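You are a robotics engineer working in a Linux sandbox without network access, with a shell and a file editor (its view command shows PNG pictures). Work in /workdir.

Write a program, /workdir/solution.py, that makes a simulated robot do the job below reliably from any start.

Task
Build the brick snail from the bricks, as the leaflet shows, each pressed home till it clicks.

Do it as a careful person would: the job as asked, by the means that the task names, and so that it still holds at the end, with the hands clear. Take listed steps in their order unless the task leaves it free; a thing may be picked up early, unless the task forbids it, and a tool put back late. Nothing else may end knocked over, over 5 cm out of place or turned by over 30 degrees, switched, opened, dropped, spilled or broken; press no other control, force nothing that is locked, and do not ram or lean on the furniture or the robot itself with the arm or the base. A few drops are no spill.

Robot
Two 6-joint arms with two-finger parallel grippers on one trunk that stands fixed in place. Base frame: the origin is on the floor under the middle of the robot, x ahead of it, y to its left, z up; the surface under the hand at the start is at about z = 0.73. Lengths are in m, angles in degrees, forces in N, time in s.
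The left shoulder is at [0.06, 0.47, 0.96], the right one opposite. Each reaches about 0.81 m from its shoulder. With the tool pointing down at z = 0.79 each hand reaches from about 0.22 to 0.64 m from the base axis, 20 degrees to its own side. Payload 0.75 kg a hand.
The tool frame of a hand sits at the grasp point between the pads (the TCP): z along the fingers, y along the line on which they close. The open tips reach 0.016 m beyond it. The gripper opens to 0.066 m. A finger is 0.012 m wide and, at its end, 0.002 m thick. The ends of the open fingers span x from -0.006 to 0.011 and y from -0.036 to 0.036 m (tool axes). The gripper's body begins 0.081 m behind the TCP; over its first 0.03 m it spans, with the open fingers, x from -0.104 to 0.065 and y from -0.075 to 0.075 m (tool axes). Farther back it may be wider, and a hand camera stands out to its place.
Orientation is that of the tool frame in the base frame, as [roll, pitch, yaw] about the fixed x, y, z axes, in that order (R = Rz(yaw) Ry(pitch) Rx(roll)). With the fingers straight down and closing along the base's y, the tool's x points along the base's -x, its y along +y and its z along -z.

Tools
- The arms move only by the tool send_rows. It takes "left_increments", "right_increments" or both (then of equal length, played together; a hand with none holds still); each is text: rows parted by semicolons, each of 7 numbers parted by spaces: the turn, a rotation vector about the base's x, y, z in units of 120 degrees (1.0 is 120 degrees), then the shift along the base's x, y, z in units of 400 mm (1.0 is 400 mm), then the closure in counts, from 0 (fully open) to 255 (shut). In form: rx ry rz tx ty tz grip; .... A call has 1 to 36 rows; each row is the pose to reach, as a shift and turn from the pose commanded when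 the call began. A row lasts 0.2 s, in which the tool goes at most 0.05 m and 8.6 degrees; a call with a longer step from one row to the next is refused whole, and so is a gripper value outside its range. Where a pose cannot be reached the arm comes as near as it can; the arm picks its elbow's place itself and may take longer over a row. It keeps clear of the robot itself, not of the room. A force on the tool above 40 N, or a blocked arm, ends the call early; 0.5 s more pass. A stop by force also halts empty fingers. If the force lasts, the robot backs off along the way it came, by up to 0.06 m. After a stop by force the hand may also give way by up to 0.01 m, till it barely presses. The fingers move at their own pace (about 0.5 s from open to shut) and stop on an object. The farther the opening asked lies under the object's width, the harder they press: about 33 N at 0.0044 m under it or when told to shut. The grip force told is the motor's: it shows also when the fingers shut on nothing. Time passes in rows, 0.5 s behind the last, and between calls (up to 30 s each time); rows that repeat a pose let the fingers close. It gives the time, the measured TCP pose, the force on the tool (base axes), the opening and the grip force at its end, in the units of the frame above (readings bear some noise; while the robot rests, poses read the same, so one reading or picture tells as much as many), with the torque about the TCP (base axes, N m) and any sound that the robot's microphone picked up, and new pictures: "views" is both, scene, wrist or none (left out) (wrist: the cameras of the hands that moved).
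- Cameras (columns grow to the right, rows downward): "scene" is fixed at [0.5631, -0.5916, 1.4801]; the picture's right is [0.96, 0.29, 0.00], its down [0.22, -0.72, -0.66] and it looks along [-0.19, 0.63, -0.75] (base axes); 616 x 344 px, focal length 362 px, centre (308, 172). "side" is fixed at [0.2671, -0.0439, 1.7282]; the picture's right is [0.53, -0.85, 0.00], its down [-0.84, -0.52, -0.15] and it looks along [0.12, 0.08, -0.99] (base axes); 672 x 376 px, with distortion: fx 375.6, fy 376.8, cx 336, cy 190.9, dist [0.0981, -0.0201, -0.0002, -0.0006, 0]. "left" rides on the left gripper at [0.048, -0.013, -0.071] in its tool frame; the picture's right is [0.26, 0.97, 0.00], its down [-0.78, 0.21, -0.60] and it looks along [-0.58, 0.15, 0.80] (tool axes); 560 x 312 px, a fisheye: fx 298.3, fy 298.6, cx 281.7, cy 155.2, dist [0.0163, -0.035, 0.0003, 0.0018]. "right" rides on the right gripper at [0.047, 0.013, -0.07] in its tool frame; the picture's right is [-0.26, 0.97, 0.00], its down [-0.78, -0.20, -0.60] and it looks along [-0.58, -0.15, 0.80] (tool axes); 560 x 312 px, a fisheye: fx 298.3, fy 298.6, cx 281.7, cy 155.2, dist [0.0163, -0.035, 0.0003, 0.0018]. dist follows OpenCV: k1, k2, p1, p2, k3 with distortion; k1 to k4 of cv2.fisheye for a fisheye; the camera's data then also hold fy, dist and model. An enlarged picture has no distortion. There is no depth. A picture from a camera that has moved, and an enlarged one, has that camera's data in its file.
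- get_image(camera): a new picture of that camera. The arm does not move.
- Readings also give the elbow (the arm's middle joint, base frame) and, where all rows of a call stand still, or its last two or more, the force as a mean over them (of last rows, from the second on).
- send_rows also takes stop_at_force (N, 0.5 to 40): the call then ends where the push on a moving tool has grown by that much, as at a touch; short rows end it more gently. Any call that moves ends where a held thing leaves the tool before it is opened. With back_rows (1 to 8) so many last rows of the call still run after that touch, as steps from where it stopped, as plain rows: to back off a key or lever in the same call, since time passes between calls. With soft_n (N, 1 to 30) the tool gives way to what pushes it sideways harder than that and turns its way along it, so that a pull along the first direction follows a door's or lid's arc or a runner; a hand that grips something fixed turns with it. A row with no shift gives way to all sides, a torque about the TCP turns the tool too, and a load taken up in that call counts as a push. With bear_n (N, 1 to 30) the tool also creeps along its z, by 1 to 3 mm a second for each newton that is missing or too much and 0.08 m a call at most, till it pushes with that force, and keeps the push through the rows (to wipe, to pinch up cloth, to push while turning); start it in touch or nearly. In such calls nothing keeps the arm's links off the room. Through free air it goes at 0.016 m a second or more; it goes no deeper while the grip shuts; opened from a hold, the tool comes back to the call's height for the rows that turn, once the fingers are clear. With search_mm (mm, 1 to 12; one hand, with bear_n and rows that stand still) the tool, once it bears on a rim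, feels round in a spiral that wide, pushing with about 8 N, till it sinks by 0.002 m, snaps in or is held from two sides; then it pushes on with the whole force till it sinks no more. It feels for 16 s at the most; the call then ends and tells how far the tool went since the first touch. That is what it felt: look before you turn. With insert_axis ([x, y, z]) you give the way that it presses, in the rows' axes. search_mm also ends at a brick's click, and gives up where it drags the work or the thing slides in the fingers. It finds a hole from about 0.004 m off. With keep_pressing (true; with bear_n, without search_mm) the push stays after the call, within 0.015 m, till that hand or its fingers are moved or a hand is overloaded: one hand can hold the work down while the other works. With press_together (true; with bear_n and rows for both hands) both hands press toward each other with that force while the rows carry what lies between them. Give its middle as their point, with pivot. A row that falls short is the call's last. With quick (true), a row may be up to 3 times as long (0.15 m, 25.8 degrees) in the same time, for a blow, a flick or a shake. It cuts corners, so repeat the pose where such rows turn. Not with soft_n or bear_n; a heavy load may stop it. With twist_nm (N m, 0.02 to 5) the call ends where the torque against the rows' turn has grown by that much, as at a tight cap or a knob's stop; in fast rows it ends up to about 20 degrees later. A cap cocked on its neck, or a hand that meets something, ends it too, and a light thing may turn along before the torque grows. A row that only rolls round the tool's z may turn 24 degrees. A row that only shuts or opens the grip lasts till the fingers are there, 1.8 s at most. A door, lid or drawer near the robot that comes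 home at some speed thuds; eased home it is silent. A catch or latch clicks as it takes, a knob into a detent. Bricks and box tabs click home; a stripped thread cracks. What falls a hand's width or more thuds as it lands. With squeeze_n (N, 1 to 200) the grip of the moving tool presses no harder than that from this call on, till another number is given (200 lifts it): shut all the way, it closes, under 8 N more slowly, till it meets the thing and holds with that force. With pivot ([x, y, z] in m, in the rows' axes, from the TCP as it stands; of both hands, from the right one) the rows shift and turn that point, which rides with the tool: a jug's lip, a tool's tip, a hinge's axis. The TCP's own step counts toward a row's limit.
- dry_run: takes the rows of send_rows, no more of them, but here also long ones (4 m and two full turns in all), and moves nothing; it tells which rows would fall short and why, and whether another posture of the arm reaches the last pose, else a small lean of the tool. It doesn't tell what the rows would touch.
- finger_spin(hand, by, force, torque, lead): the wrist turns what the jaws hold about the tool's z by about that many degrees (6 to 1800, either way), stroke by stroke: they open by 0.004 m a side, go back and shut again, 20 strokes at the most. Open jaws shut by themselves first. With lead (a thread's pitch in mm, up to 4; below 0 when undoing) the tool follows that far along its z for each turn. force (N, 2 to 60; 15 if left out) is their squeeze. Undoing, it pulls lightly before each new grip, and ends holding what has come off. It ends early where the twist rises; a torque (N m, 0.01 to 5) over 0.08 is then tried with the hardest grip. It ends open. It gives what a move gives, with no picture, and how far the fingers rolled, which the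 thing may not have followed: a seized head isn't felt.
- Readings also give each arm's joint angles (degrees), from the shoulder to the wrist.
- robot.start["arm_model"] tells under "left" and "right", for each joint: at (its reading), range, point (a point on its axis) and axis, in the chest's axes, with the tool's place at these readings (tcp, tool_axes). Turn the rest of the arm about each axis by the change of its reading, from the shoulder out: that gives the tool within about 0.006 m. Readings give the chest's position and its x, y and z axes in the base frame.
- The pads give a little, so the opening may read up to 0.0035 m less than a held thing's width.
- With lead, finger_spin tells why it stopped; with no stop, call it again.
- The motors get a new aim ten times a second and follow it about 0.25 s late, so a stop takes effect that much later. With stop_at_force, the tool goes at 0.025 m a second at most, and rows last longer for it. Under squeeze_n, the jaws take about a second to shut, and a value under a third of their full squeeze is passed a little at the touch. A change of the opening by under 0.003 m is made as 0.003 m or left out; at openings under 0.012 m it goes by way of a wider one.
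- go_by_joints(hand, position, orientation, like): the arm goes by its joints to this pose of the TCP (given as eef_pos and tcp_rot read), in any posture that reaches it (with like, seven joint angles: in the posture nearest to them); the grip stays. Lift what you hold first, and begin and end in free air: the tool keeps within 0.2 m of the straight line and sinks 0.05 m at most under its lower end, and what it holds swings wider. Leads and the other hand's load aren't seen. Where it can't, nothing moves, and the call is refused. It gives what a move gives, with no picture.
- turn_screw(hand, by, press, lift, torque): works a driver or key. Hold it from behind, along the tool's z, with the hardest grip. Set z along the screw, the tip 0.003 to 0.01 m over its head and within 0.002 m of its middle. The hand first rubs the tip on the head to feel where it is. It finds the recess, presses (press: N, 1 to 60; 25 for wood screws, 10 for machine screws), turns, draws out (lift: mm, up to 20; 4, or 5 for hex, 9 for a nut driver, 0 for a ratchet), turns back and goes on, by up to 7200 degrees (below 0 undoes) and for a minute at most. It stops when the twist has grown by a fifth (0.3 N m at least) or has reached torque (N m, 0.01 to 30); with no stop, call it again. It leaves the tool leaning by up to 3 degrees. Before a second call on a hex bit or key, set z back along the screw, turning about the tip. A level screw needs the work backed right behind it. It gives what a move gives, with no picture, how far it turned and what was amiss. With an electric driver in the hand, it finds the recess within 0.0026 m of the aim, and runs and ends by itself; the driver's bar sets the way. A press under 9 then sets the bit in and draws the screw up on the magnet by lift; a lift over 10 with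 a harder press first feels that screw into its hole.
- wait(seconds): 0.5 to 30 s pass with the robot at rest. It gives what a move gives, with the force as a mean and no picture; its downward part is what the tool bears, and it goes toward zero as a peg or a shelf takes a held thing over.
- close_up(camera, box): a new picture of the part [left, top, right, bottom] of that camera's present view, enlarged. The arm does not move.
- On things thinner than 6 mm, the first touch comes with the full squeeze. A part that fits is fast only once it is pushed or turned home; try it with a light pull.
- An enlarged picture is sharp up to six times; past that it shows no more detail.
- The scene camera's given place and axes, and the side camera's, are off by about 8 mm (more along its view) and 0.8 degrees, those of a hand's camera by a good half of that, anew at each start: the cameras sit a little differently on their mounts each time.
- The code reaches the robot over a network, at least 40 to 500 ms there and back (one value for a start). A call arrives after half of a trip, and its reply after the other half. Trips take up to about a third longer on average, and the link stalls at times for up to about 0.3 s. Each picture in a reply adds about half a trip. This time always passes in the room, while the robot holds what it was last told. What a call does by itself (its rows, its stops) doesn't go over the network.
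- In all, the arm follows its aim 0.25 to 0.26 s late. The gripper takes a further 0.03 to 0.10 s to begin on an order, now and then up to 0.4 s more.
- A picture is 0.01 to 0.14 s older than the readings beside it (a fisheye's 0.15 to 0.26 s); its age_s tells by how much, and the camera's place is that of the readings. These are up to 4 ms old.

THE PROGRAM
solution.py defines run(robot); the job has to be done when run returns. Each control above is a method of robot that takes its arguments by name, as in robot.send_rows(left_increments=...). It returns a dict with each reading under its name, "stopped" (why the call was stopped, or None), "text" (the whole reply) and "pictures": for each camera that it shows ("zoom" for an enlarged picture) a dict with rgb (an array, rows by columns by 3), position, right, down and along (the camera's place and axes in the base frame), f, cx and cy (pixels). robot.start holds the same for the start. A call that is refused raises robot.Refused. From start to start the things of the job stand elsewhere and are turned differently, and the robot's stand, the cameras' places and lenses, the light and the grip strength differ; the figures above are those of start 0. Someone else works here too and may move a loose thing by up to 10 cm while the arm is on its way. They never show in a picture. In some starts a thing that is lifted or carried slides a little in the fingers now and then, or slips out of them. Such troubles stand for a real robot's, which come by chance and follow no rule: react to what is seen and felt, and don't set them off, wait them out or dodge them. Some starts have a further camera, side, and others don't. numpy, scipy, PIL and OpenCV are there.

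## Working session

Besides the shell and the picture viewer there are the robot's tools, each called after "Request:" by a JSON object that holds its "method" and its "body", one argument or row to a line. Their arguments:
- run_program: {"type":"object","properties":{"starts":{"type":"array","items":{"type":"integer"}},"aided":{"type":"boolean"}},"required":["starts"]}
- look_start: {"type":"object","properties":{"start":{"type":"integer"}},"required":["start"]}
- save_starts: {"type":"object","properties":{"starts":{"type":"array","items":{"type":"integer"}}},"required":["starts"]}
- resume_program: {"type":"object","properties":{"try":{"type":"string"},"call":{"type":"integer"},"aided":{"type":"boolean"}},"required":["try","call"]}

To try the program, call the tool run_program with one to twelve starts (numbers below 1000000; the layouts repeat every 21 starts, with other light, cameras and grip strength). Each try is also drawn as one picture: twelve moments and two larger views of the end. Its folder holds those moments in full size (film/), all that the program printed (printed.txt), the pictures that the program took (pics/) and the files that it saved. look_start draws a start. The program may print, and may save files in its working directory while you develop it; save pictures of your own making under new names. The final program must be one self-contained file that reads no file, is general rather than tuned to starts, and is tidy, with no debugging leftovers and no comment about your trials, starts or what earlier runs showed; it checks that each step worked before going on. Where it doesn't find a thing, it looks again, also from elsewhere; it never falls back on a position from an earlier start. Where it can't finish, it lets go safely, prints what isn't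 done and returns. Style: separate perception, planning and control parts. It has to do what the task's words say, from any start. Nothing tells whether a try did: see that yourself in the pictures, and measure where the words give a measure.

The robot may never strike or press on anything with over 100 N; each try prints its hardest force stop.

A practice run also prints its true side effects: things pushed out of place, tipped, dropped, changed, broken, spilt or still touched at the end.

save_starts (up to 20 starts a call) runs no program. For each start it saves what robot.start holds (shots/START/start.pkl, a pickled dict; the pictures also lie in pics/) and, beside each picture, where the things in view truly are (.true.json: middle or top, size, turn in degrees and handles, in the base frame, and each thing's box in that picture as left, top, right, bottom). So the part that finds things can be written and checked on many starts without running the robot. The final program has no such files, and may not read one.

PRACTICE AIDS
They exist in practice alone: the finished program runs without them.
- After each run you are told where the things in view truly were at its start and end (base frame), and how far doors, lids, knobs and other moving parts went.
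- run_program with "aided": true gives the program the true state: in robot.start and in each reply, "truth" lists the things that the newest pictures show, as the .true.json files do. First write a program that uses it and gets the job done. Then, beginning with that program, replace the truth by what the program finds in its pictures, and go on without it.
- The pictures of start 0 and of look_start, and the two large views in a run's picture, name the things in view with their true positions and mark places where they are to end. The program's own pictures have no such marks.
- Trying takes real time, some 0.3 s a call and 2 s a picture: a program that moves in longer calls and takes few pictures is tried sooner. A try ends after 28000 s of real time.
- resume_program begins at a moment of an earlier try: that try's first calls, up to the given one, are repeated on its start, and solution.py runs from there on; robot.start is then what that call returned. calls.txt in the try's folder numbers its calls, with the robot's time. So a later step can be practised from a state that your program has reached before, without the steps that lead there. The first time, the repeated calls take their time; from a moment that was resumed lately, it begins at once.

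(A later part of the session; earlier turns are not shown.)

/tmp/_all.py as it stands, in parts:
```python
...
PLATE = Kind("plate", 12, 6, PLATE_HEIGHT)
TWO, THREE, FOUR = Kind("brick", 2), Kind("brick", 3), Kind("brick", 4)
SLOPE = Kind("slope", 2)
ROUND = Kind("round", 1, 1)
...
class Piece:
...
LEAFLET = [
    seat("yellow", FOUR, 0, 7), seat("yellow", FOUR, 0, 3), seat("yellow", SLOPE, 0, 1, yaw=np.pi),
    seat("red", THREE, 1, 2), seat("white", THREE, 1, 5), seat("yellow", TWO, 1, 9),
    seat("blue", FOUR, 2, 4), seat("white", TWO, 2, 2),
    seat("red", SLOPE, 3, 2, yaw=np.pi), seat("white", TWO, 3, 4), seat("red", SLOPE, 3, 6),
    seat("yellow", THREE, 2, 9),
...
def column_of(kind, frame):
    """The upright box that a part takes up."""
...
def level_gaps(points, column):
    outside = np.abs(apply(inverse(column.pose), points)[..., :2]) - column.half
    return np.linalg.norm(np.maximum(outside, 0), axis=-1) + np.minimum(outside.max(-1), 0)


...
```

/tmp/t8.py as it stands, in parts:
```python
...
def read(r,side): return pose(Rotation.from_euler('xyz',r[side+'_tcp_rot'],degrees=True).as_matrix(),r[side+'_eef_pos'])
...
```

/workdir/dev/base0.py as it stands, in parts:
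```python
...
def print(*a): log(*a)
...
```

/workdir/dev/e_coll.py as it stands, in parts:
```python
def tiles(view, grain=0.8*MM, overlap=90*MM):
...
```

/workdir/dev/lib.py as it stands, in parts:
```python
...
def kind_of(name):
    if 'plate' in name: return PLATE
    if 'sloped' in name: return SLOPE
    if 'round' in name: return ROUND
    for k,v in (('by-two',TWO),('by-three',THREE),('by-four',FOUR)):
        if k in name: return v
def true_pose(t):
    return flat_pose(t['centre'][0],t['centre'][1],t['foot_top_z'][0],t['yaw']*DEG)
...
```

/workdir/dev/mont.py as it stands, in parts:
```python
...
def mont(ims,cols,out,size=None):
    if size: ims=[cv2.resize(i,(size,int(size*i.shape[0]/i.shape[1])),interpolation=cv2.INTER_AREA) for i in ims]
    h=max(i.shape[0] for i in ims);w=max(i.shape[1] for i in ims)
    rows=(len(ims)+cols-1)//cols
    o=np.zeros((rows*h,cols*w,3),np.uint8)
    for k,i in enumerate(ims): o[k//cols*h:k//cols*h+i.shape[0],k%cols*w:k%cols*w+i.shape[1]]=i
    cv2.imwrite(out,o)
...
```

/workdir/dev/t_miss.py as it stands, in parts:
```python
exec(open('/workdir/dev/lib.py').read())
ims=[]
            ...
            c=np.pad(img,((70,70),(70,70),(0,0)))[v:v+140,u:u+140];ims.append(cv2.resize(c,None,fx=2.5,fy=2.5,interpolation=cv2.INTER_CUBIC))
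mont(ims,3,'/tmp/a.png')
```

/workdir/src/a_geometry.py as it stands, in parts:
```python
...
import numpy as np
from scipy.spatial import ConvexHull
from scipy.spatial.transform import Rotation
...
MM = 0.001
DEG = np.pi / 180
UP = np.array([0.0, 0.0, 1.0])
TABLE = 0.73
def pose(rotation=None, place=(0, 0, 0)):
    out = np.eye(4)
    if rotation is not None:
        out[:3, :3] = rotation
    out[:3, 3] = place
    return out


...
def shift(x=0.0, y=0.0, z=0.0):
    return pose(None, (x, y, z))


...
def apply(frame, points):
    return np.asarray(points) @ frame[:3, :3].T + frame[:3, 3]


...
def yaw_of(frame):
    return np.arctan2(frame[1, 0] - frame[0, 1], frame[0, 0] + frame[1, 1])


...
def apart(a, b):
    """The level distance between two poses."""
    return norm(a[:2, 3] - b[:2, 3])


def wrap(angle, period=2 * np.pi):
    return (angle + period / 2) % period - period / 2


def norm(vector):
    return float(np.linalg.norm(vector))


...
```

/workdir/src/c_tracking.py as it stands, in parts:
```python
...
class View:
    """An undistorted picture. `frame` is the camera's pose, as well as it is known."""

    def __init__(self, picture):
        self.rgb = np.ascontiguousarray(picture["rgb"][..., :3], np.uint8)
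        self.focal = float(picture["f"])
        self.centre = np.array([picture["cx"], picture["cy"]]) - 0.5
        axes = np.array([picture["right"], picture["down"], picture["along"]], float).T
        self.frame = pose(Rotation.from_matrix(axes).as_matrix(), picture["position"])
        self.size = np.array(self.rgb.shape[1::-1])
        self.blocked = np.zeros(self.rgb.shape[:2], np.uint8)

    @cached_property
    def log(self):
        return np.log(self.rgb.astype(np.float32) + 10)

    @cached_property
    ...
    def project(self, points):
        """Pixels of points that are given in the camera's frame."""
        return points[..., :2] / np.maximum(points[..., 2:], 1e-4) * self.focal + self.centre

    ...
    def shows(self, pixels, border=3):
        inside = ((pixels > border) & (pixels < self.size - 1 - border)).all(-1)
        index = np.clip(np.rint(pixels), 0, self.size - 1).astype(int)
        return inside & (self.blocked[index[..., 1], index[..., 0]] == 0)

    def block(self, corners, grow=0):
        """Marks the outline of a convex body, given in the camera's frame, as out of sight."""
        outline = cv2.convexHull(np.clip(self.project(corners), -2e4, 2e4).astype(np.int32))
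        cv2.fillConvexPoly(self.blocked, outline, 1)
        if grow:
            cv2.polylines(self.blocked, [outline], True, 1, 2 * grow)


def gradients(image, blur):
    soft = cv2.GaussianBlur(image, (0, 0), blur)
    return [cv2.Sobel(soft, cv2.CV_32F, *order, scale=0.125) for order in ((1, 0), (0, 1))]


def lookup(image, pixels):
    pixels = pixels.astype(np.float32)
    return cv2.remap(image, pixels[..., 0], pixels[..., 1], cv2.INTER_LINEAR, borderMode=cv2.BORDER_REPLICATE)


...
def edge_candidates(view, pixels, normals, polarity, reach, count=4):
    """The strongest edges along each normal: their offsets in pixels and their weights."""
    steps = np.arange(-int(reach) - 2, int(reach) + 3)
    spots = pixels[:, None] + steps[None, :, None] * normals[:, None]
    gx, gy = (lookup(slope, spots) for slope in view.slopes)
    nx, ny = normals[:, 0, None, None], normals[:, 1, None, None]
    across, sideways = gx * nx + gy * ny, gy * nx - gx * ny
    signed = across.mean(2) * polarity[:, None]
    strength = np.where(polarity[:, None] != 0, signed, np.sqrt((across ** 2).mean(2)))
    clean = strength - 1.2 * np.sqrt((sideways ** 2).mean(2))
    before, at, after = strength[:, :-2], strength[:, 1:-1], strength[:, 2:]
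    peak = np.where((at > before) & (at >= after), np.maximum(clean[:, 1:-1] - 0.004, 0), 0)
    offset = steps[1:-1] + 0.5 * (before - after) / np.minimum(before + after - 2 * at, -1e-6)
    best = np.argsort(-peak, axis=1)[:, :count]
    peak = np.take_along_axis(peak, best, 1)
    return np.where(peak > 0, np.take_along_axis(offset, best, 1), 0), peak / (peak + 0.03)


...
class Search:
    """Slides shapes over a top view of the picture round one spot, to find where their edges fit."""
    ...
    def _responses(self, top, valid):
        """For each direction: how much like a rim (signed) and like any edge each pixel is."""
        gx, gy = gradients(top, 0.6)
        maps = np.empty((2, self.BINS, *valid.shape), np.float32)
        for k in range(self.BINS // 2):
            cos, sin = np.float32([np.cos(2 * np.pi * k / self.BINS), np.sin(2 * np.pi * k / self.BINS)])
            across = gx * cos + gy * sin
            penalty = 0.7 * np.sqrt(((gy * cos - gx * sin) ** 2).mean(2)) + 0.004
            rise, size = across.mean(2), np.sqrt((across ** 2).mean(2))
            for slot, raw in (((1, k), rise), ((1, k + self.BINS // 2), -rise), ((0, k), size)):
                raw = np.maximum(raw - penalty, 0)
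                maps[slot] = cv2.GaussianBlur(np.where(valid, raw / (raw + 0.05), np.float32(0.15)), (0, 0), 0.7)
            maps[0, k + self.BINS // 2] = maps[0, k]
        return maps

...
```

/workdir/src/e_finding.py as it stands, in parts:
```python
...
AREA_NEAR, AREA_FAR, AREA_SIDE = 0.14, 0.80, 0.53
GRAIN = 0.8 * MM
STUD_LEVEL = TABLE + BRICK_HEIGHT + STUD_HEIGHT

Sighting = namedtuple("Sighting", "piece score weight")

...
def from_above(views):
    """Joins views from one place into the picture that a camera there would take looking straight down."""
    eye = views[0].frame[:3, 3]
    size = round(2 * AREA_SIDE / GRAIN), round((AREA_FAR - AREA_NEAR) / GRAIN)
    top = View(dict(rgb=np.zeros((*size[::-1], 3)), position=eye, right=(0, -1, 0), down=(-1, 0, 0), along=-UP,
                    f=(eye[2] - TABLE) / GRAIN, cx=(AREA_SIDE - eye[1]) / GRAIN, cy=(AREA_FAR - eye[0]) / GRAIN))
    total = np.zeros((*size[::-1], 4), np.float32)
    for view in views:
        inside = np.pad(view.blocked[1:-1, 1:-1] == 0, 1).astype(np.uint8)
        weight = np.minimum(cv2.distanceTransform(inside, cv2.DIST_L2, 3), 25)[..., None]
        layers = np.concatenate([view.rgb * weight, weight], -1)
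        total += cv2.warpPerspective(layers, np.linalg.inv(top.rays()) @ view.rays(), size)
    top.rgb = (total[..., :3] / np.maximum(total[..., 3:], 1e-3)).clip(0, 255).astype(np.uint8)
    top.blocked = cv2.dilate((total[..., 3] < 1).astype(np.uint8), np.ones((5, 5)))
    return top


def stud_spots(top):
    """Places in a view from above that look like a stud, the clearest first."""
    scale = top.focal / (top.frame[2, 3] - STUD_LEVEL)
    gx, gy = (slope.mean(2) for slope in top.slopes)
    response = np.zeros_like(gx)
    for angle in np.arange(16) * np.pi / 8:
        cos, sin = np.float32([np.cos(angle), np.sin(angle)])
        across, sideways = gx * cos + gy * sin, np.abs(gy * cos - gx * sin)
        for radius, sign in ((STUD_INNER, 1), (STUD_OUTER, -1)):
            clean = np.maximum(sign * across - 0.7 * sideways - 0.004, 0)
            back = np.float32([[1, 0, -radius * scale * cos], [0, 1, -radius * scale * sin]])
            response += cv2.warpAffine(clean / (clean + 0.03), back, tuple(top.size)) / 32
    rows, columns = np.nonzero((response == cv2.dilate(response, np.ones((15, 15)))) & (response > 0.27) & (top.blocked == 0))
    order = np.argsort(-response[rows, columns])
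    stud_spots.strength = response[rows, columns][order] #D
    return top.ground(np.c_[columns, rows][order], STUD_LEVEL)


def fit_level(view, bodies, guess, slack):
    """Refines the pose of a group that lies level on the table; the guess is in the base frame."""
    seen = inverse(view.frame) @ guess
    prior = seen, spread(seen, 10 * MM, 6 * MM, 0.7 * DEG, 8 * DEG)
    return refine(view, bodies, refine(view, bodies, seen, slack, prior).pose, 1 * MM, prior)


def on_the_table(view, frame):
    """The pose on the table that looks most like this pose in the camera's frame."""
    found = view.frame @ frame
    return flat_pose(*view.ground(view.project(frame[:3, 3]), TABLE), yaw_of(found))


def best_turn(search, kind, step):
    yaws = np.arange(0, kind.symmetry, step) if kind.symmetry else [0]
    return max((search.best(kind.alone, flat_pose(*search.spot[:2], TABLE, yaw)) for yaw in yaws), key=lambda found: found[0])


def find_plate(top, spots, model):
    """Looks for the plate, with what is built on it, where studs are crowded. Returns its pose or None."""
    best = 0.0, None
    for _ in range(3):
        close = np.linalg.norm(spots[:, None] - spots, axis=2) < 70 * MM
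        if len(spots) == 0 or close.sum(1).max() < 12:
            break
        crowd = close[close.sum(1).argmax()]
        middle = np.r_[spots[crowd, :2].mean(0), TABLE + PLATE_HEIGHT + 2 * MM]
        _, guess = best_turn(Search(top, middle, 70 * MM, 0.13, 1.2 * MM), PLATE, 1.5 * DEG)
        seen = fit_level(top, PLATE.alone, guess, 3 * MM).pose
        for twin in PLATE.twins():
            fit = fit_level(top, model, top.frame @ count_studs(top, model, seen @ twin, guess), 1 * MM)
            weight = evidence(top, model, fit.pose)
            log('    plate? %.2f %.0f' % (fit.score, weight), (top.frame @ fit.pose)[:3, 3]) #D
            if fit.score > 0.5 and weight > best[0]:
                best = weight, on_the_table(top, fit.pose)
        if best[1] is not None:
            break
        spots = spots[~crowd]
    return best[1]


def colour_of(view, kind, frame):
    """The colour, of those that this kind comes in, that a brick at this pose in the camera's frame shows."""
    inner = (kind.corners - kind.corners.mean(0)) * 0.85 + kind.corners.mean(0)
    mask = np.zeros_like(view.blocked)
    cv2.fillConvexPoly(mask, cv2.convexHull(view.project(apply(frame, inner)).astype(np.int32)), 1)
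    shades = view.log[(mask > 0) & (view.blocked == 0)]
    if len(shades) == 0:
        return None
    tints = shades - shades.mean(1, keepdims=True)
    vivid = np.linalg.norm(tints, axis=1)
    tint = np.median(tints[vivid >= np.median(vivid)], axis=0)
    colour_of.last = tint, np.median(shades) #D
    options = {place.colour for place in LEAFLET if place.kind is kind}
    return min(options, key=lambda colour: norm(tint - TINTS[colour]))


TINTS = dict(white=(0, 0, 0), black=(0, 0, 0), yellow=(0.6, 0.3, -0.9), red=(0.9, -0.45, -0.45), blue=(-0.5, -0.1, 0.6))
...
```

```bash
cd /workdir && python3 - <<'E'
p='src/c_tracking.py';s=open(p).read()
s=s.replace('''    """An undistorted picture. `frame` is the camera's pose, as well as it is known."""

    def __init__(self, picture):
''','''    """An undistorted picture. `frame` is the camera's pose, as well as it is known.

    In glare a stud's rim need not be lighter than its ground; `glare` is how much such an edge counts.
    """

    def __init__(self, picture, glare=0.0):
        self.glare = glare
''')
s=s.replace('''    signed = across.mean(2) * polarity[:, None]
    strength = np.where(polarity[:, None] != 0, signed, np.sqrt((across ** 2).mean(2)))
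''','''    size = np.sqrt((across ** 2).mean(2))
    strength = np.where(polarity[:, None] != 0, np.maximum(across.mean(2) * polarity[:, None], view.glare * size), size)
''')
s=s.replace('''                raw = np.maximum(raw - penalty, 0)
''','''                raw = np.maximum(np.maximum(raw, self.view.glare * size) - penalty, 0)
''')
open(p,'w').write(s)

p='src/e_finding.py';s=open(p).read()
i=s.index('def colour_of');head=s[:i]
head=head.replace('Sighting = namedtuple("Sighting", "piece score weight")','''TINTS = dict(white=(0, 0, 0), black=(0, 0, 0), yellow=(0.54, 0.26, -0.8), red=(0.81, -0.35, -0.47), blue=(-0.65, -0.1, 0.75))

Sighting = namedtuple("Sighting", "kind pose tint score")''')
head=head.replace("cy=(AREA_FAR - eye[0]) / GRAIN))","cy=(AREA_FAR - eye[0]) / GRAIN), GLARE)").replace("GRAIN = 0.8 * MM\n","GRAIN = 0.8 * MM\nGLARE = 0.5\n")
head=head.replace("np.maximum(sign * across - 0.7 * sideways - 0.004, 0)","np.maximum(np.maximum(sign * across, -GLARE * sign * across) - 0.7 * sideways - 0.004, 0)")
head=head.replace("    stud_spots.strength = response[rows, columns][order] #D\n","")
head=head.replace('''    """Looks for the plate, with what is built on it, where studs are crowded. Returns its pose or None."""
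    best = 0.0, None
''','''    """Looks for the plate, with what is built on it, where studs are crowded. Returns its fit or None."""
    best = 0.0, None
''').replace("best = weight, on_the_table(top, fit.pose)","best = weight, fit")
tail='''def tint_of(view, kind, frame):
    """The hue of a brick at this pose in the camera's frame: a vector, of unit length unless the brick is pale."""
    inner = (kind.corners - kind.corners.mean(0)) * 0.85 + kind.corners.mean(0)
    mask = np.zeros_like(view.blocked)
    cv2.fillConvexPoly(mask, cv2.convexHull(view.project(apply(frame, inner)).astype(np.int32)), 1)
    tints = view.log[mask > 0] - view.log[mask > 0].mean(1, keepdims=True)
    vivid = np.linalg.norm(tints, axis=1)
    tint = np.median(tints[vivid >= np.median(vivid)], axis=0)
    return tint / max(norm(tint), 0.6)


def find_brick(top, spot):
    """Tries every kind of brick round a spot. Returns the kind that fits best and its fit."""
    search = Search(top, spot - 2 * MM * UP, 27 * MM, 62 * MM, GRAIN)
    fits = [(kind, fit_level(top, kind.alone, best_turn(search, kind, 2.4 * MM / kind.half[0])[1], 2.5 * MM))
            for kind in (ROUND, TWO, SLOPE, THREE, FOUR)]
    return max(fits, key=lambda option: (option[1].score - 0.38) * option[1].count)


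def find_parts(top, model):
    """Sightings of the plate and of the upright bricks. What is found is blocked out of the view."""
    spots, found = stud_spots(top), []

    def note(kind, fit, bodies):
        found.append(Sighting(kind, on_the_table(top, fit.pose), tint_of(top, kind, fit.pose), fit.score))
        for shape, place in bodies:
            top.block(apply(fit.pose @ place, np.r_[shape.corners, shape.studs]), grow=2)

    fit = find_plate(top, spots, model)
    if fit:
        note(PLATE, fit, model)
    for spot in spots[top.shows(top.pixels(spots))][:160]:
        for _ in range(2):
            if not top.shows(top.pixels(spot)):
                break
            kind, fit = find_brick(top, spot)
            find_parts.all.append((spot, kind, fit)) #D
            if fit.score < 0.53 or fit.stud_score < 0.4:
                break
            note(kind, fit, kind.alone)
    return found
find_parts.all = [] #D


def merged(known, fresh):
    """Adds what only a further view shows, shifted by as much as the two views differ on the things round it."""
    gaps = np.array([[apart(a.pose, b.pose) + (a.kind is not b.kind or norm(a.tint - b.tint) > 0.6)
                      for b in fresh] for a in known]).reshape(len(known), len(fresh))
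    pairs = [(known[i], fresh[j]) for i, j in zip(*linear_sum_assignment(np.minimum(gaps, 0.06))) if gaps[i, j] < 0.06]
    result = list(known)
    for sighting in fresh:
        if any(sighting is b for _, b in pairs):
            continue
        if pairs:
            weights = [1 / (apart(b.pose, sighting.pose) ** 2 + 0.05 ** 2) ** 2 for _, b in pairs]
            offset = np.average([a.pose[:3, 3] - b.pose[:3, 3] for a, b in pairs], axis=0, weights=weights)
            sighting = sighting._replace(pose=shift(*offset) @ sighting.pose)
        rivals = [other for other in result if apart(other.pose, sighting.pose) < other.kind.half[1] + sighting.kind.half[1] - 6 * MM]
        if all(other.kind.half[0] < sighting.kind.half[0] for other in rivals):
            result = [other for other in result if not any(other is rival for rival in rivals)] + [sighting]
    return result


def allot(sightings, places, doubted):
    """Pairs sightings with the places that still need a brick. Those at doubted poses are the last choice."""
    def cost(sighting, place):
        if sighting.kind is not place.kind:
            return 9
        doubt = any(apart(sighting.pose, other) < 20 * MM for other in doubted)
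        return norm(sighting.tint - TINTS[place.colour]) - sighting.score + 0.5 * doubt

    costs = np.array([[cost(sighting, place) for place in places] for sighting in sightings]).reshape(len(sightings), len(places))
    return [Piece(places[j].colour, places[j].kind, sightings[i].pose)
            for i, j in zip(*linear_sum_assignment(np.minimum(costs, 0.3))) if costs[i, j] < 0.3]


class Ground:
    """A map of where the table is bare but for the parts, and of where something tall stands on it."""

    CELL = 5 * GRAIN
    TALL = TABLE + 0.085

    def __init__(self, top, sightings):
        ticks = np.arange(AREA_NEAR, AREA_FAR, self.CELL), np.arange(-AREA_SIDE, AREA_SIDE, self.CELL)
        self.grid = np.stack(np.broadcast_arrays(ticks[0][:, None], ticks[1], TABLE), -1)
        pixels = top.pixels(self.grid)
        slope = np.sqrt(sum((part ** 2).mean(2) for part in gradients(top.log, 1.5)))
        smooth = (lookup(cv2.dilate(slope, np.ones((5, 5))), pixels) < 0.014) & top.shows(pixels)
        labels = cv2.connectedComponents(self._grown(smooth, -8 * MM).astype(np.uint8), connectivity=4)[1]
        bare, parts = np.zeros_like(smooth), np.zeros_like(smooth)
        for sighting in sightings:
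            gaps = level_gaps(self.grid, column_of(sighting.kind, sighting.pose))
            votes = np.bincount(labels[gaps < 40 * MM], minlength=2)[1:]
            bare |= (labels == votes.argmax() + 1) & (votes.max() > 0)
            parts |= gaps < 22 * MM
        bare = self._grown(bare, 8 * MM)
        table = self._hull(bare)
        free = (bare | parts & table) & self._grown(self._hull(parts), 60 * MM)
        self._room = self._depth(free) - self._depth(~free)
        grey = cv2.GaussianBlur(top.log.mean(2), (0, 0), 2)
        dark = (grey < np.median(lookup(grey, pixels)[bare | parts]) - 0.45).astype(np.uint8) & (top.blocked == 0)
        solid = (lookup(dark, pixels) & lookup(dark, top.pixels(self.grid + 70 * MM * UP))).astype(bool) & table & ~bare
        self._gap = self._depth(~self._grown(self._grown(solid, -20 * MM), 45 * MM))

    def _depth(self, mask):
        """For each cell of a region: how far it is from the nearest cell outside."""
        return np.minimum(cv2.distanceTransform(mask.astype(np.uint8), cv2.DIST_L2, 5), 250) * self.CELL

    def _grown(self, mask, by):
        return self._depth(~mask) <= by if by > 0 else self._depth(mask) > -by

    @staticmethod
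    def _hull(mask):
        hull = np.zeros(mask.shape, np.uint8)
        if mask.any():
            cv2.fillConvexPoly(hull, cv2.convexHull(cv2.findNonZero(mask.astype(np.uint8))), 1)
        return hull > 0

    def _read(self, field, points):
        cells = np.rint((points[..., :2] - self.grid[0, 0, :2]) / self.CELL).astype(int).clip(0, np.array(field.shape) - 1)
        return field[cells[..., 0], cells[..., 1]]

    def room(self, points):
        """How far inside the bare table these points lie."""
        return self._read(self._room, points)

    def gap(self, points):
        """How far these points are from anything tall. Height above it counts as room."""
        return np.maximum(self._read(self._gap, points), 2 * (points[..., 2] - self.TALL))

    def spots(self, radius):
        spots = self.grid[::4, ::4].reshape(-1, 3)
        return spots[self.room(spots) > radius]
'''
open(p,'w').write(head+tail)
p='src/a_geometry.py';s=open(p).read()
s=s.replace("from scipy.spatial import ConvexHull","from scipy.optimize import linear_sum_assignment\nfrom scipy.spatial import ConvexHull")
open(p,'w').write(s)
E
cat > dev/tiles.py <<'E'
def load_tiles(s):
    f=glob.glob(f'/workdir/runs/027_start{s}/log.pkl')+glob.glob(f'/workdir/runs/014_start{s}/log.pkl')
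    d=pickle.load(open(f[0],'rb'))
    for c,p in d['fixed']:
        if p['rgb'].ndim<3: p['rgb']=cv2.imdecode(p['rgb'],1)
    return d
SETS=[0,1,2,7,9,13,16,17,42,43,45,46,47,48,50,52,53,54,56,57]
E
cat > dev/t_det.py <<'E'
exec(open('/workdir/dev/lib.py').read());exec(open('/workdir/dev/tiles.py').read())
if os.environ.get('GL'): GLARE=float(os.environ['GL'])
for s in map(int,sys.argv[1].split(',')) if sys.argv[1]!='all' else SETS:
    d=load_tiles(s);T=[t for t in d['truth'] if kind_of(t['name'])]
    for cam in sys.argv[2].split(','):
        t0=time.time();top=from_above([View(p) for c,p in d['fixed'] if c==cam]);find_parts.all.clear();F=find_parts(top,PLATE.alone)
        pickle.dump([(KINDS.index(f.kind),*f[1:]) for f in F] if (KINDS:=[TWO,THREE,FOUR,SLOPE,ROUND,PLATE]) else 0,open(f'/tmp/F_{s}_{cam}.pkl','wb'))
        P=allot(F,LEAFLET,[])+[Piece('green',PLATE,f.pose) for f in F if f.kind is PLATE]
        miss=[];errs=[];used=[]
        for t in T:
            tp=true_pose(t);k=kind_of(t['name']);m=[p for p in P if p.kind is k and p.colour==t['name'].split()[0] and apart(p.pose,tp)<.045 and (not k.symmetry or abs(wrap(yaw_of(p.pose)-yaw_of(tp),k.symmetry))<5*DEG)]
            if not m: miss.append(t['name']);continue
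            errs.append(apart(m[0].pose,tp));used.append(m[0].pose)
        good=[f.score for f in F if any(f.pose is u for u in used)]
        rej=sorted([(round(float(f.score),2),round(float(f.stud_score),2),k.form) for _,k,f in find_parts.all if f.score<.53 or f.stud_score<.4])[-2:]
        print(s,cam,'tested',len(find_parts.all),'maxerr %.0f'%(max(errs)/MM),'min %.2f'%min(good),'rej',rej,'MISS' if miss else '',*miss,*['EXTRA %s %.2f %s'%(f.kind.form,f.score,f.pose[:2,3]) for f in F if not any(f.pose is u for u in used)],'%.0fs'%(time.time()-t0),flush=True)
E
(python3 dev/t_det.py all side > /tmp/o1.txt 2>&1 &  python3 dev/t_det.py all scene > /tmp/o2.txt 2>&1; wait); cat /tmp/o1.txt /tmp/o2.txt
```

```text
0 side tested 111 maxerr 5 min 0.66 rej [(0.57, 0.0, 'brick'), (0.58, 0.2, 'brick')]  25s
1 side tested 108 maxerr 6 min 0.66 rej [(0.68, 0.0, 'brick'), (0.7, 0.14, 'round')]  23s
2 side tested 109 maxerr 2 min 0.62 rej [(0.52, 0.18, 'brick'), (0.7, 0.14, 'round')]  23s
7 side tested 106 maxerr 18 min 0.54 rej [(0.53, 0.0, 'slope'), (0.54, 0.0, 'slope')]  23s
9 side tested 110 maxerr 12 min 0.60 rej [(0.54, 0.0, 'slope'), (0.65, 0.32, 'round')]  25s
13 side tested 110 maxerr 8 min 0.60 rej [(0.44, 0.32, 'slope'), (0.66, 0.27, 'round')]  26s
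16 side tested 116 maxerr 8 min 0.54 rej [(0.55, 0.0, 'brick'), (0.87, 0.0, 'slope')] MISS yellow two-by-two brick white two-by-two brick 26s
17 side tested 110 maxerr 8 min 0.67 rej [(0.58, 0.0, 'slope'), (0.63, 0.0, 'brick')]  23s
42 side tested 111 maxerr 8 min 0.56 rej [(0.52, 0.0, 'slope'), (0.52, 0.0, 'slope')]  24s
43 side tested 111 maxerr 5 min 0.66 rej [(0.68, 0.15, 'round'), (0.72, 0.0, 'brick')]  24s
45 side tested 111 maxerr 11 min 0.62 rej [(0.54, 0.0, 'slope'), (0.54, 0.0, 'slope')]  24s
46 side tested 109 maxerr 9 min 0.69 rej [(0.54, 0.0, 'slope'), (0.54, 0.0, 'slope')]  24s
47 side tested 110 maxerr 5 min 0.57 rej [(0.5, 0.0, 'slope'), (0.6, 0.0, 'round')]  23s
48 side tested 111 maxerr 6 min 0.65 rej [(0.57, 0.0, 'round'), (0.63, 0.0, 'brick')]  24s
50 side tested 111 maxerr 9 min 0.68 rej [(0.53, 0.0, 'brick'), (0.64, 0.0, 'round')]  24s
52 side tested 110 maxerr 8 min 0.70 rej [(0.51, 0.0, 'slope'), (0.51, 0.0, 'slope')]  24s
53 side tested 113 maxerr 8 min 0.54 rej [(0.46, 0.26, 'round'), (0.46, 0.28, 'round')]  25s
54 side tested 111 maxerr 8 min 0.55 rej [(0.48, 0.0, 'slope'), (0.52, 0.05, 'round')]  24s
56 side tested 110 maxerr 12 min 0.72 rej [(0.57, 0.0, 'brick'), (0.66, 0.0, 'slope')]  24s
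57 side tested 110 maxerr 9 min 0.63 rej [(0.41, 0.45, 'slope'), (0.41, 0.73, 'round')]  24s
0 scene tested 110 maxerr 18 min 0.61 rej [(0.62, 0.0, 'brick'), (0.62, 0.0, 'brick')] MISS green base plate 25s
1 scene tested 100 maxerr 22 min 0.66 rej [(0.58, 0.0, 'slope'), (0.6, 0.0, 'slope')]  21s
2 scene tested 90 maxerr 39 min 0.54 rej [(0.52, 0.0, 'slope'), (0.77, 0.0, 'slope')] MISS black round brick EXTRA round 0.67 [ 0.551 -0.072] EXTRA round 0.62 [0.277 0.391] 18s
7 scene tested 92 maxerr 16 min 0.62 rej [(0.51, 0.0, 'slope'), (0.52, 0.0, 'slope')]  19s
9 scene tested 108 maxerr 10 min 0.62 rej [(0.49, 0.0, 'round'), (0.5, 0.13, 'brick')]  24s
13 scene tested 106 maxerr 39 min 0.58 rej [(0.53, 0.27, 'brick'), (0.53, 0.27, 'brick')]  23s
16 scene tested 93 maxerr 16 min 0.59 rej [(0.62, 0.0, 'slope'), (0.65, 0.0, 'slope')]  20s
17 scene tested 126 maxerr 11 min 0.59 rej [(0.42, 0.07, 'slope'), (0.45, 0.0, 'slope')] MISS green base plate yellow two-by-four brick white two-by-three brick blue two-by-four brick white two-by-two brick 28s
42 scene tested 99 maxerr 15 min 0.57 rej [(0.52, 0.0, 'slope'), (0.55, 0.0, 'slope')]  20s
43 scene tested 88 maxerr 30 min 0.55 rej [(0.52, 0.0, 'slope'), (0.52, 0.0, 'slope')]  19s
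45 scene tested 88 maxerr 17 min 0.60 rej [(0.44, 0.0, 'round'), (0.45, 0.0, 'slope')]  19s
46 scene tested 101 maxerr 21 min 0.68 rej [(0.38, 0.44, 'round'), (0.48, 0.0, 'slope')]  22s
47 scene tested 23 maxerr 23 min 0.55 rej [(0.43, 0.8, 'round'), (0.52, 0.63, 'brick')] MISS green base plate white two-by-three brick yellow two-by-two brick yellow two-by-three brick black round brick black round brick EXTRA brick 0.57 [ 0.46  -0.142] EXTRA brick 0.66 [0.346 0.265] EXTRA brick 0.56 [ 0.46  -0.062] EXTRA brick 0.57 [ 0.397 -0.094] EXTRA brick 0.58 [ 0.412 -0.126] EXTRA brick 0.60 [ 0.412 -0.158] EXTRA brick 0.54 [0.413 0.003] EXTRA brick 0.59 [ 0.412 -0.029] EXTRA brick 0.71 [ 0.42  -0.077] EXTRA brick 0.59 [ 0.46  -0.013] 6s
48 scene tested 152 maxerr 10 min 0.69 rej [(0.59, 0.0, 'slope'), (0.6, 0.0, 'round')] MISS green base plate yellow two-by-two sloped brick yellow two-by-four brick red two-by-three brick white two-by-three brick yellow two-by-two brick white two-by-two brick blue two-by-four brick red two-by-two sloped brick white two-by-two brick red two-by-two sloped brick yellow two-by-three brick black round brick black round brick 33s
50 scene tested 98 maxerr 30 min 0.61 rej [(0.45, 0.49, 'brick'), (0.46, 0.49, 'brick')] MISS green base plate EXTRA brick 0.56 [ 0.458 -0.059] EXTRA brick 0.54 [ 0.412 -0.063] 21s
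52 scene tested 100 maxerr 20 min 0.61 rej [(0.51, 0.0, 'slope'), (0.56, 0.0, 'brick')]  21s
53 scene tested 116 maxerr 15 min 0.65 rej [(0.52, 0.0, 'brick'), (0.52, 0.0, 'slope')] MISS yellow two-by-two sloped brick white two-by-three brick red two-by-two sloped brick 24s
54 scene tested 111 maxerr 30 min 0.50 rej [(0.5, 0.42, 'brick'), (0.55, 0.0, 'slope')]  24s
56 scene tested 85 maxerr 10 min 0.58 rej [(0.52, 0.73, 'brick'), (0.52, 0.73, 'brick')] MISS red two-by-three brick 19s
57 scene tested 108 maxerr 16 min 0.66 rej [(0.43, 0.37, 'round'), (0.43, 0.39, 'round')]  25s
```

```bash
cd /workdir && cat > dev/t_gr.py <<'E'
exec(open('/workdir/dev/lib.py').read());exec(open('/workdir/dev/tiles.py').read())
KINDS=[TWO,THREE,FOUR,SLOPE,ROUND,PLATE];ims=[];cam=sys.argv[2]
for s in map(int,sys.argv[1].split(',')) if sys.argv[1]!='all' else SETS:
    d=load_tiles(s);top=from_above([View(p) for c,p in d['fixed'] if c==cam])
    F=[Sighting(KINDS[f[0]],*f[1:]) for f in pickle.load(open(f'/tmp/F_{s}_{cam}.pkl','rb'))]
    img=np.ascontiguousarray(top.rgb[...,::-1]).copy()
    G=Ground(top,F)
    for m,col in((G._room>0,(0,255,0)),(G._gap<=0,(0,0,255))):
        for c in cv2.findContours(m.astype(np.uint8),cv2.RETR_LIST,cv2.CHAIN_APPROX_NONE)[0]:
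            cv2.polylines(img,[np.rint(top.pixels(G.grid[c[:,0,1],c[:,0,0]])).astype(np.int32)],True,col,3)
    cv2.putText(img,str(s),(20,80),0,2.5,(255,0,255),5);ims.append(img)
mont(ims,int(sys.argv[3]),'/tmp/a.png',int(sys.argv[4]))
E
python3 dev/t_gr.py 0,47,48,50 scene 2 700; cp /tmp/a.png /tmp/b.png; python3 dev/t_gr.py all side 4 450
```

```text
(no output)
```

View /tmp/b.png

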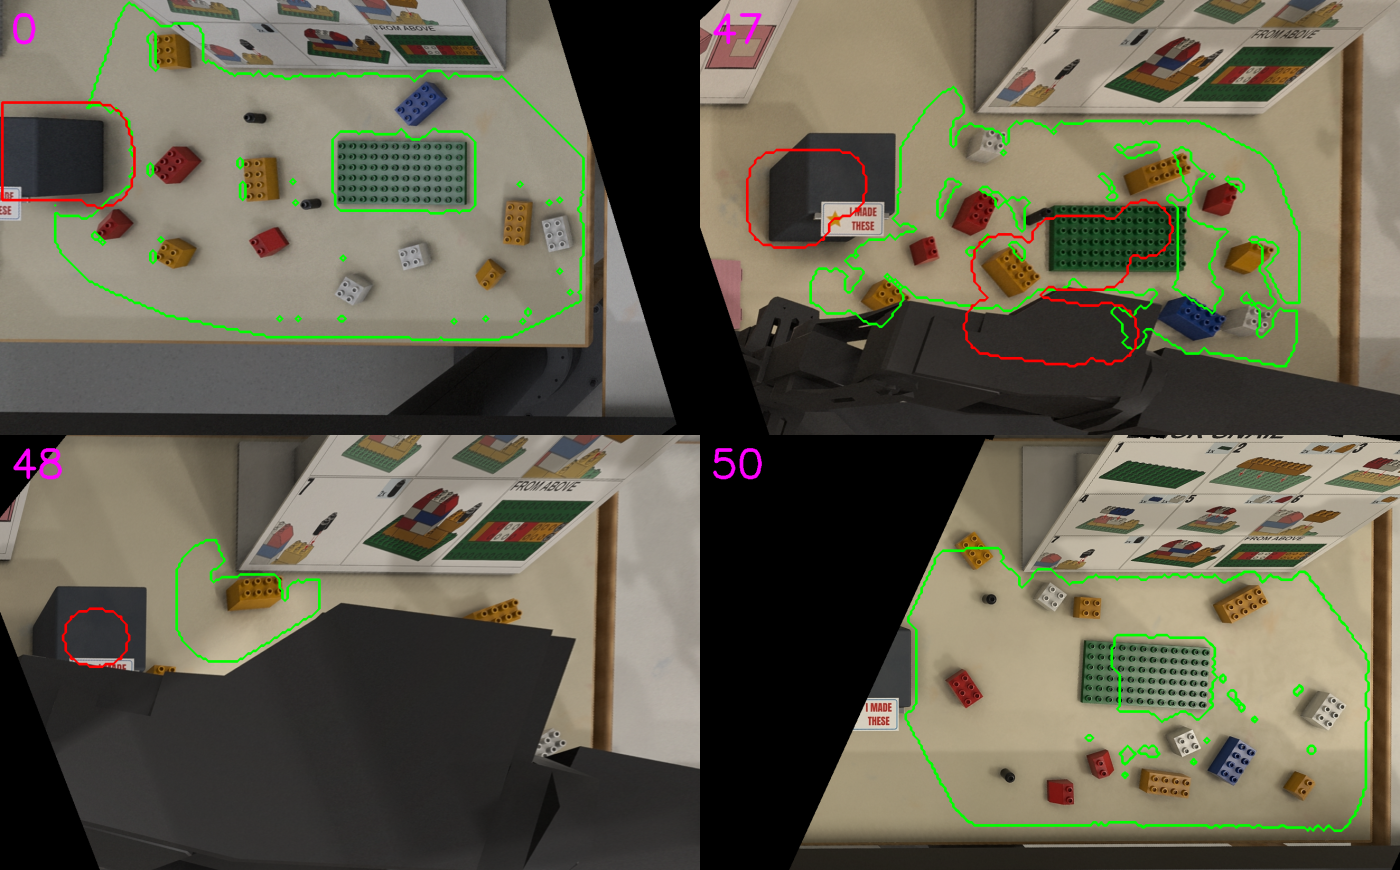

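View /tmp/a.png

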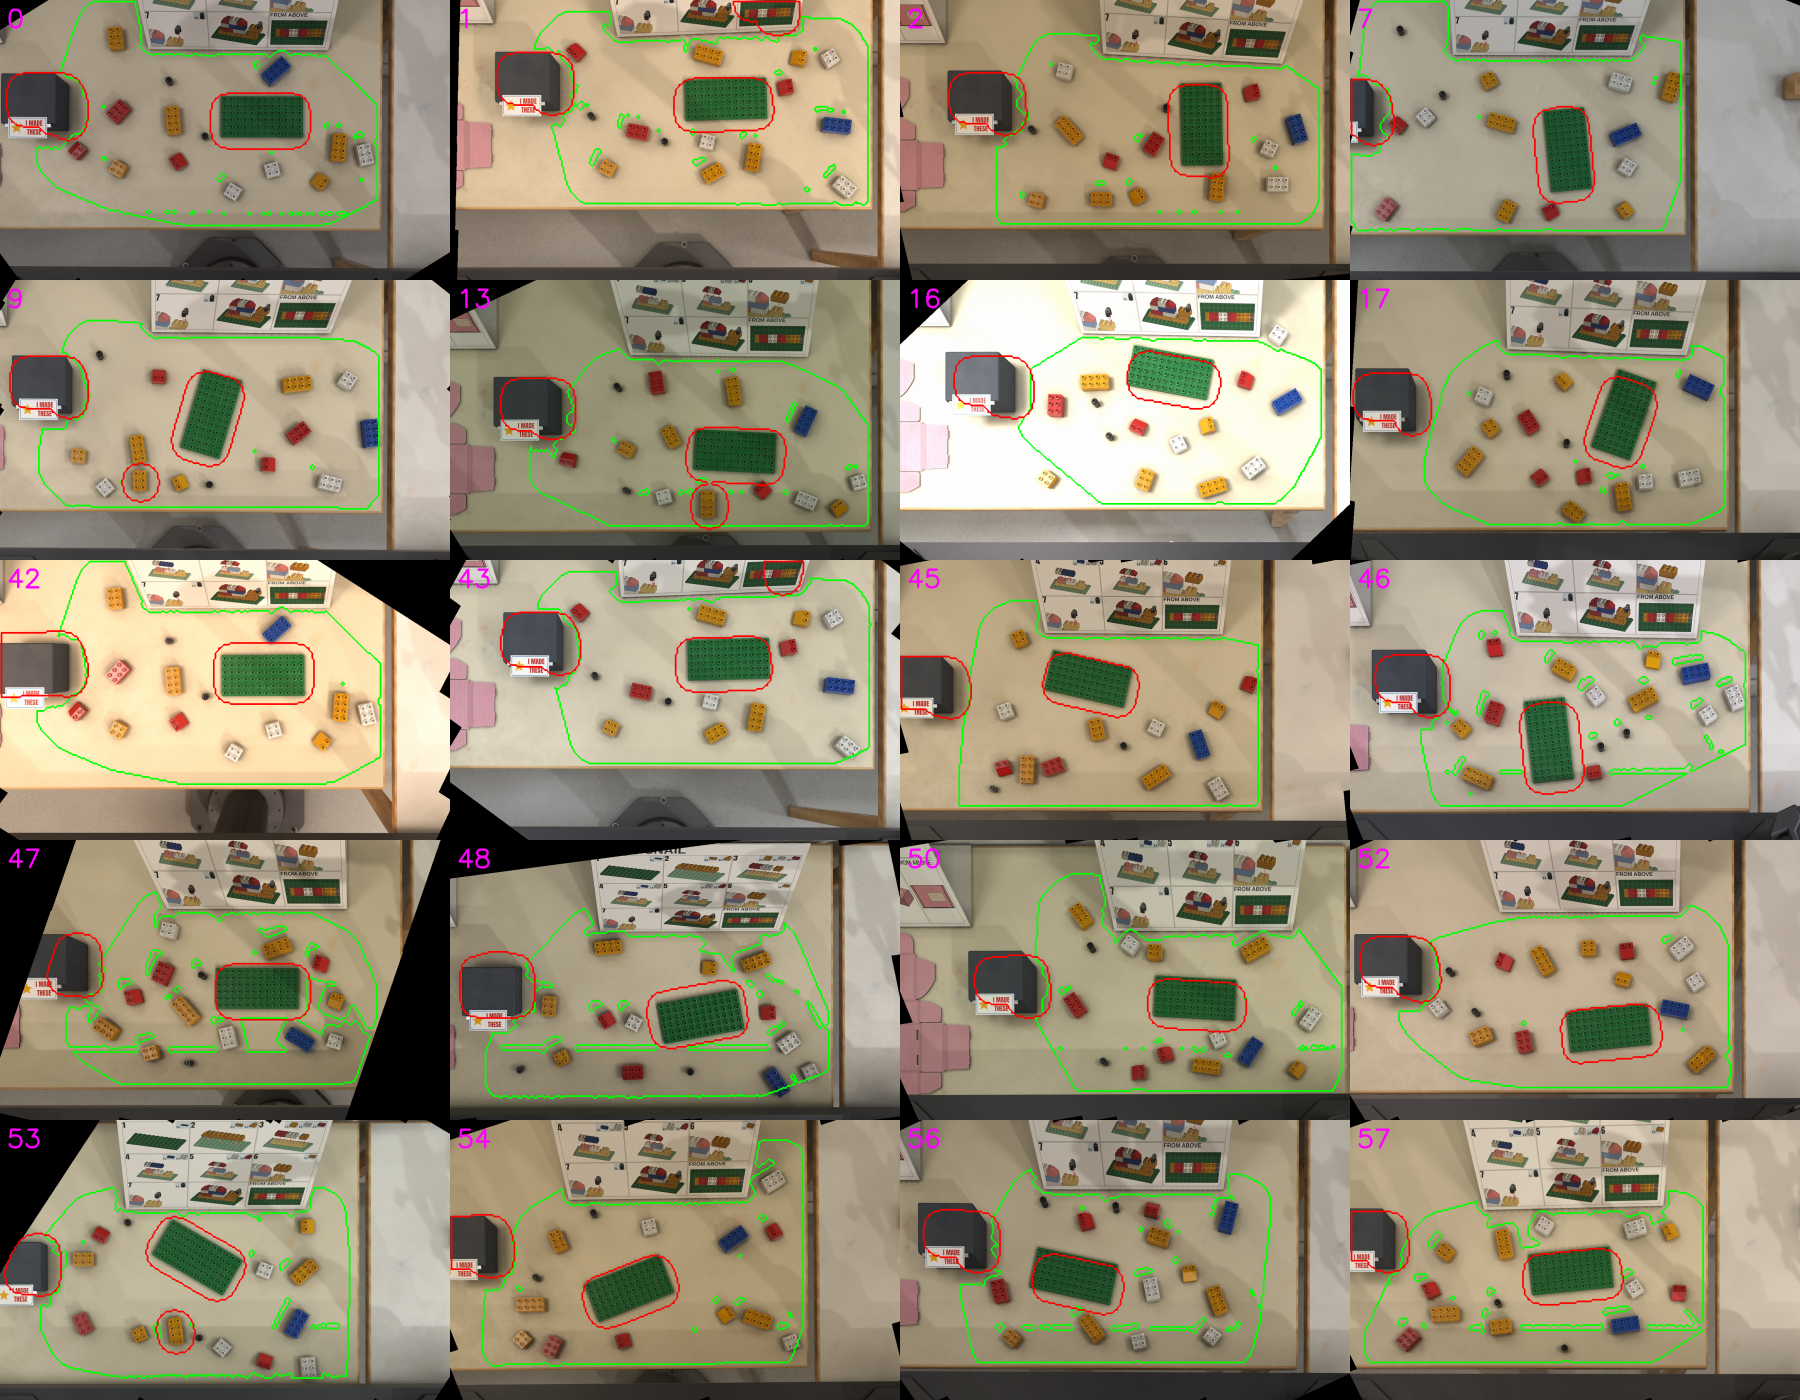

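```bash
cd /workdir && python3 - <<'E'
p='src/e_finding.py';s=open(p).read()
s=s.replace("pixels) < 0.014)","pixels) < 0.024)")
s=s.replace("        bare = self._grown(bare, 8 * MM)\n","        bare = self._grown(self._grown(bare, 14 * MM), -6 * MM)\n")
s=s.replace(".astype(bool) & table & ~bare",".astype(bool) & table & ~bare & ~parts")
s=s.replace("self._grown(solid, -20 * MM), 45 * MM)","self._grown(solid, -16 * MM), 36 * MM)")
open(p,'w').write(s)
E
python3 dev/t_gr.py all side 4 450; cat > /tmp/t.py <<'E'
exec(open('/workdir/dev/lib.py').read());exec(open('/workdir/dev/tiles.py').read())
log=print;ims=[]
for s in(0,50,47):
    d=load_tiles(s);top=from_above([View(p) for c,p in d['fixed'] if c=='scene']);print(s,top.frame[:3,3],[t['centre'] for t in d['truth'] if 'plate' in t['name']]);find_plate(top,stud_spots(top),PLATE.alone)
    u,v=np.rint(top.pixels(np.array([t['centre'] for t in d['truth'] if 'plate' in t['name']][0]))).astype(int)
    ims.append(cv2.resize(top.rgb[v-90:v+90,u-150:u+150,::-1],None,fx=2,fy=2))
mont(ims,2,'/tmp/b.png')
E
python3 /tmp/t.py
```

```text
0 [ 0.563 -0.592  1.48 ] [[0.526, -0.086, 0.735]]
    plate? 0.48 190 [ 0.537 -0.079  0.726]
    plate? 0.48 190 [ 0.537 -0.079  0.726]
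    plate? 0.19 -137 [ 0.802 -0.133  0.713]
    plate? 0.19 -137 [ 0.802 -0.133  0.713]
    plate? 0.18 -130 [0.807 0.005 0.728]
    plate? 0.18 -130 [0.807 0.005 0.728]
50 [0.561 0.368 1.548] [[0.424, -0.16, 0.735]]
    plate? 0.48 212 [ 0.436 -0.145  0.723]
    plate? 0.48 212 [ 0.436 -0.145  0.723]
    plate? 0.15 -321 [ 0.661 -0.267  0.726]
    plate? 0.15 -321 [ 0.661 -0.267  0.726]
    plate? 0.00 0 [ 0.9   -0.144  0.73 ]
    plate? 0.00 0 [ 0.9   -0.144  0.73 ]
47 [0.015 0.988 1.495] [[0.447, -0.08, 0.735]]
    plate? 0.41 88 [ 0.43  -0.082  0.735]
    plate? 0.41 88 [ 0.43  -0.082  0.735]
    plate? 0.41 87 [ 0.43  -0.082  0.735]
    plate? 0.41 87 [ 0.43  -0.082  0.735]
    plate? 0.13 -349 [ 0.686 -0.239  0.728]
    plate? 0.13 -349 [ 0.686 -0.239  0.728]
```

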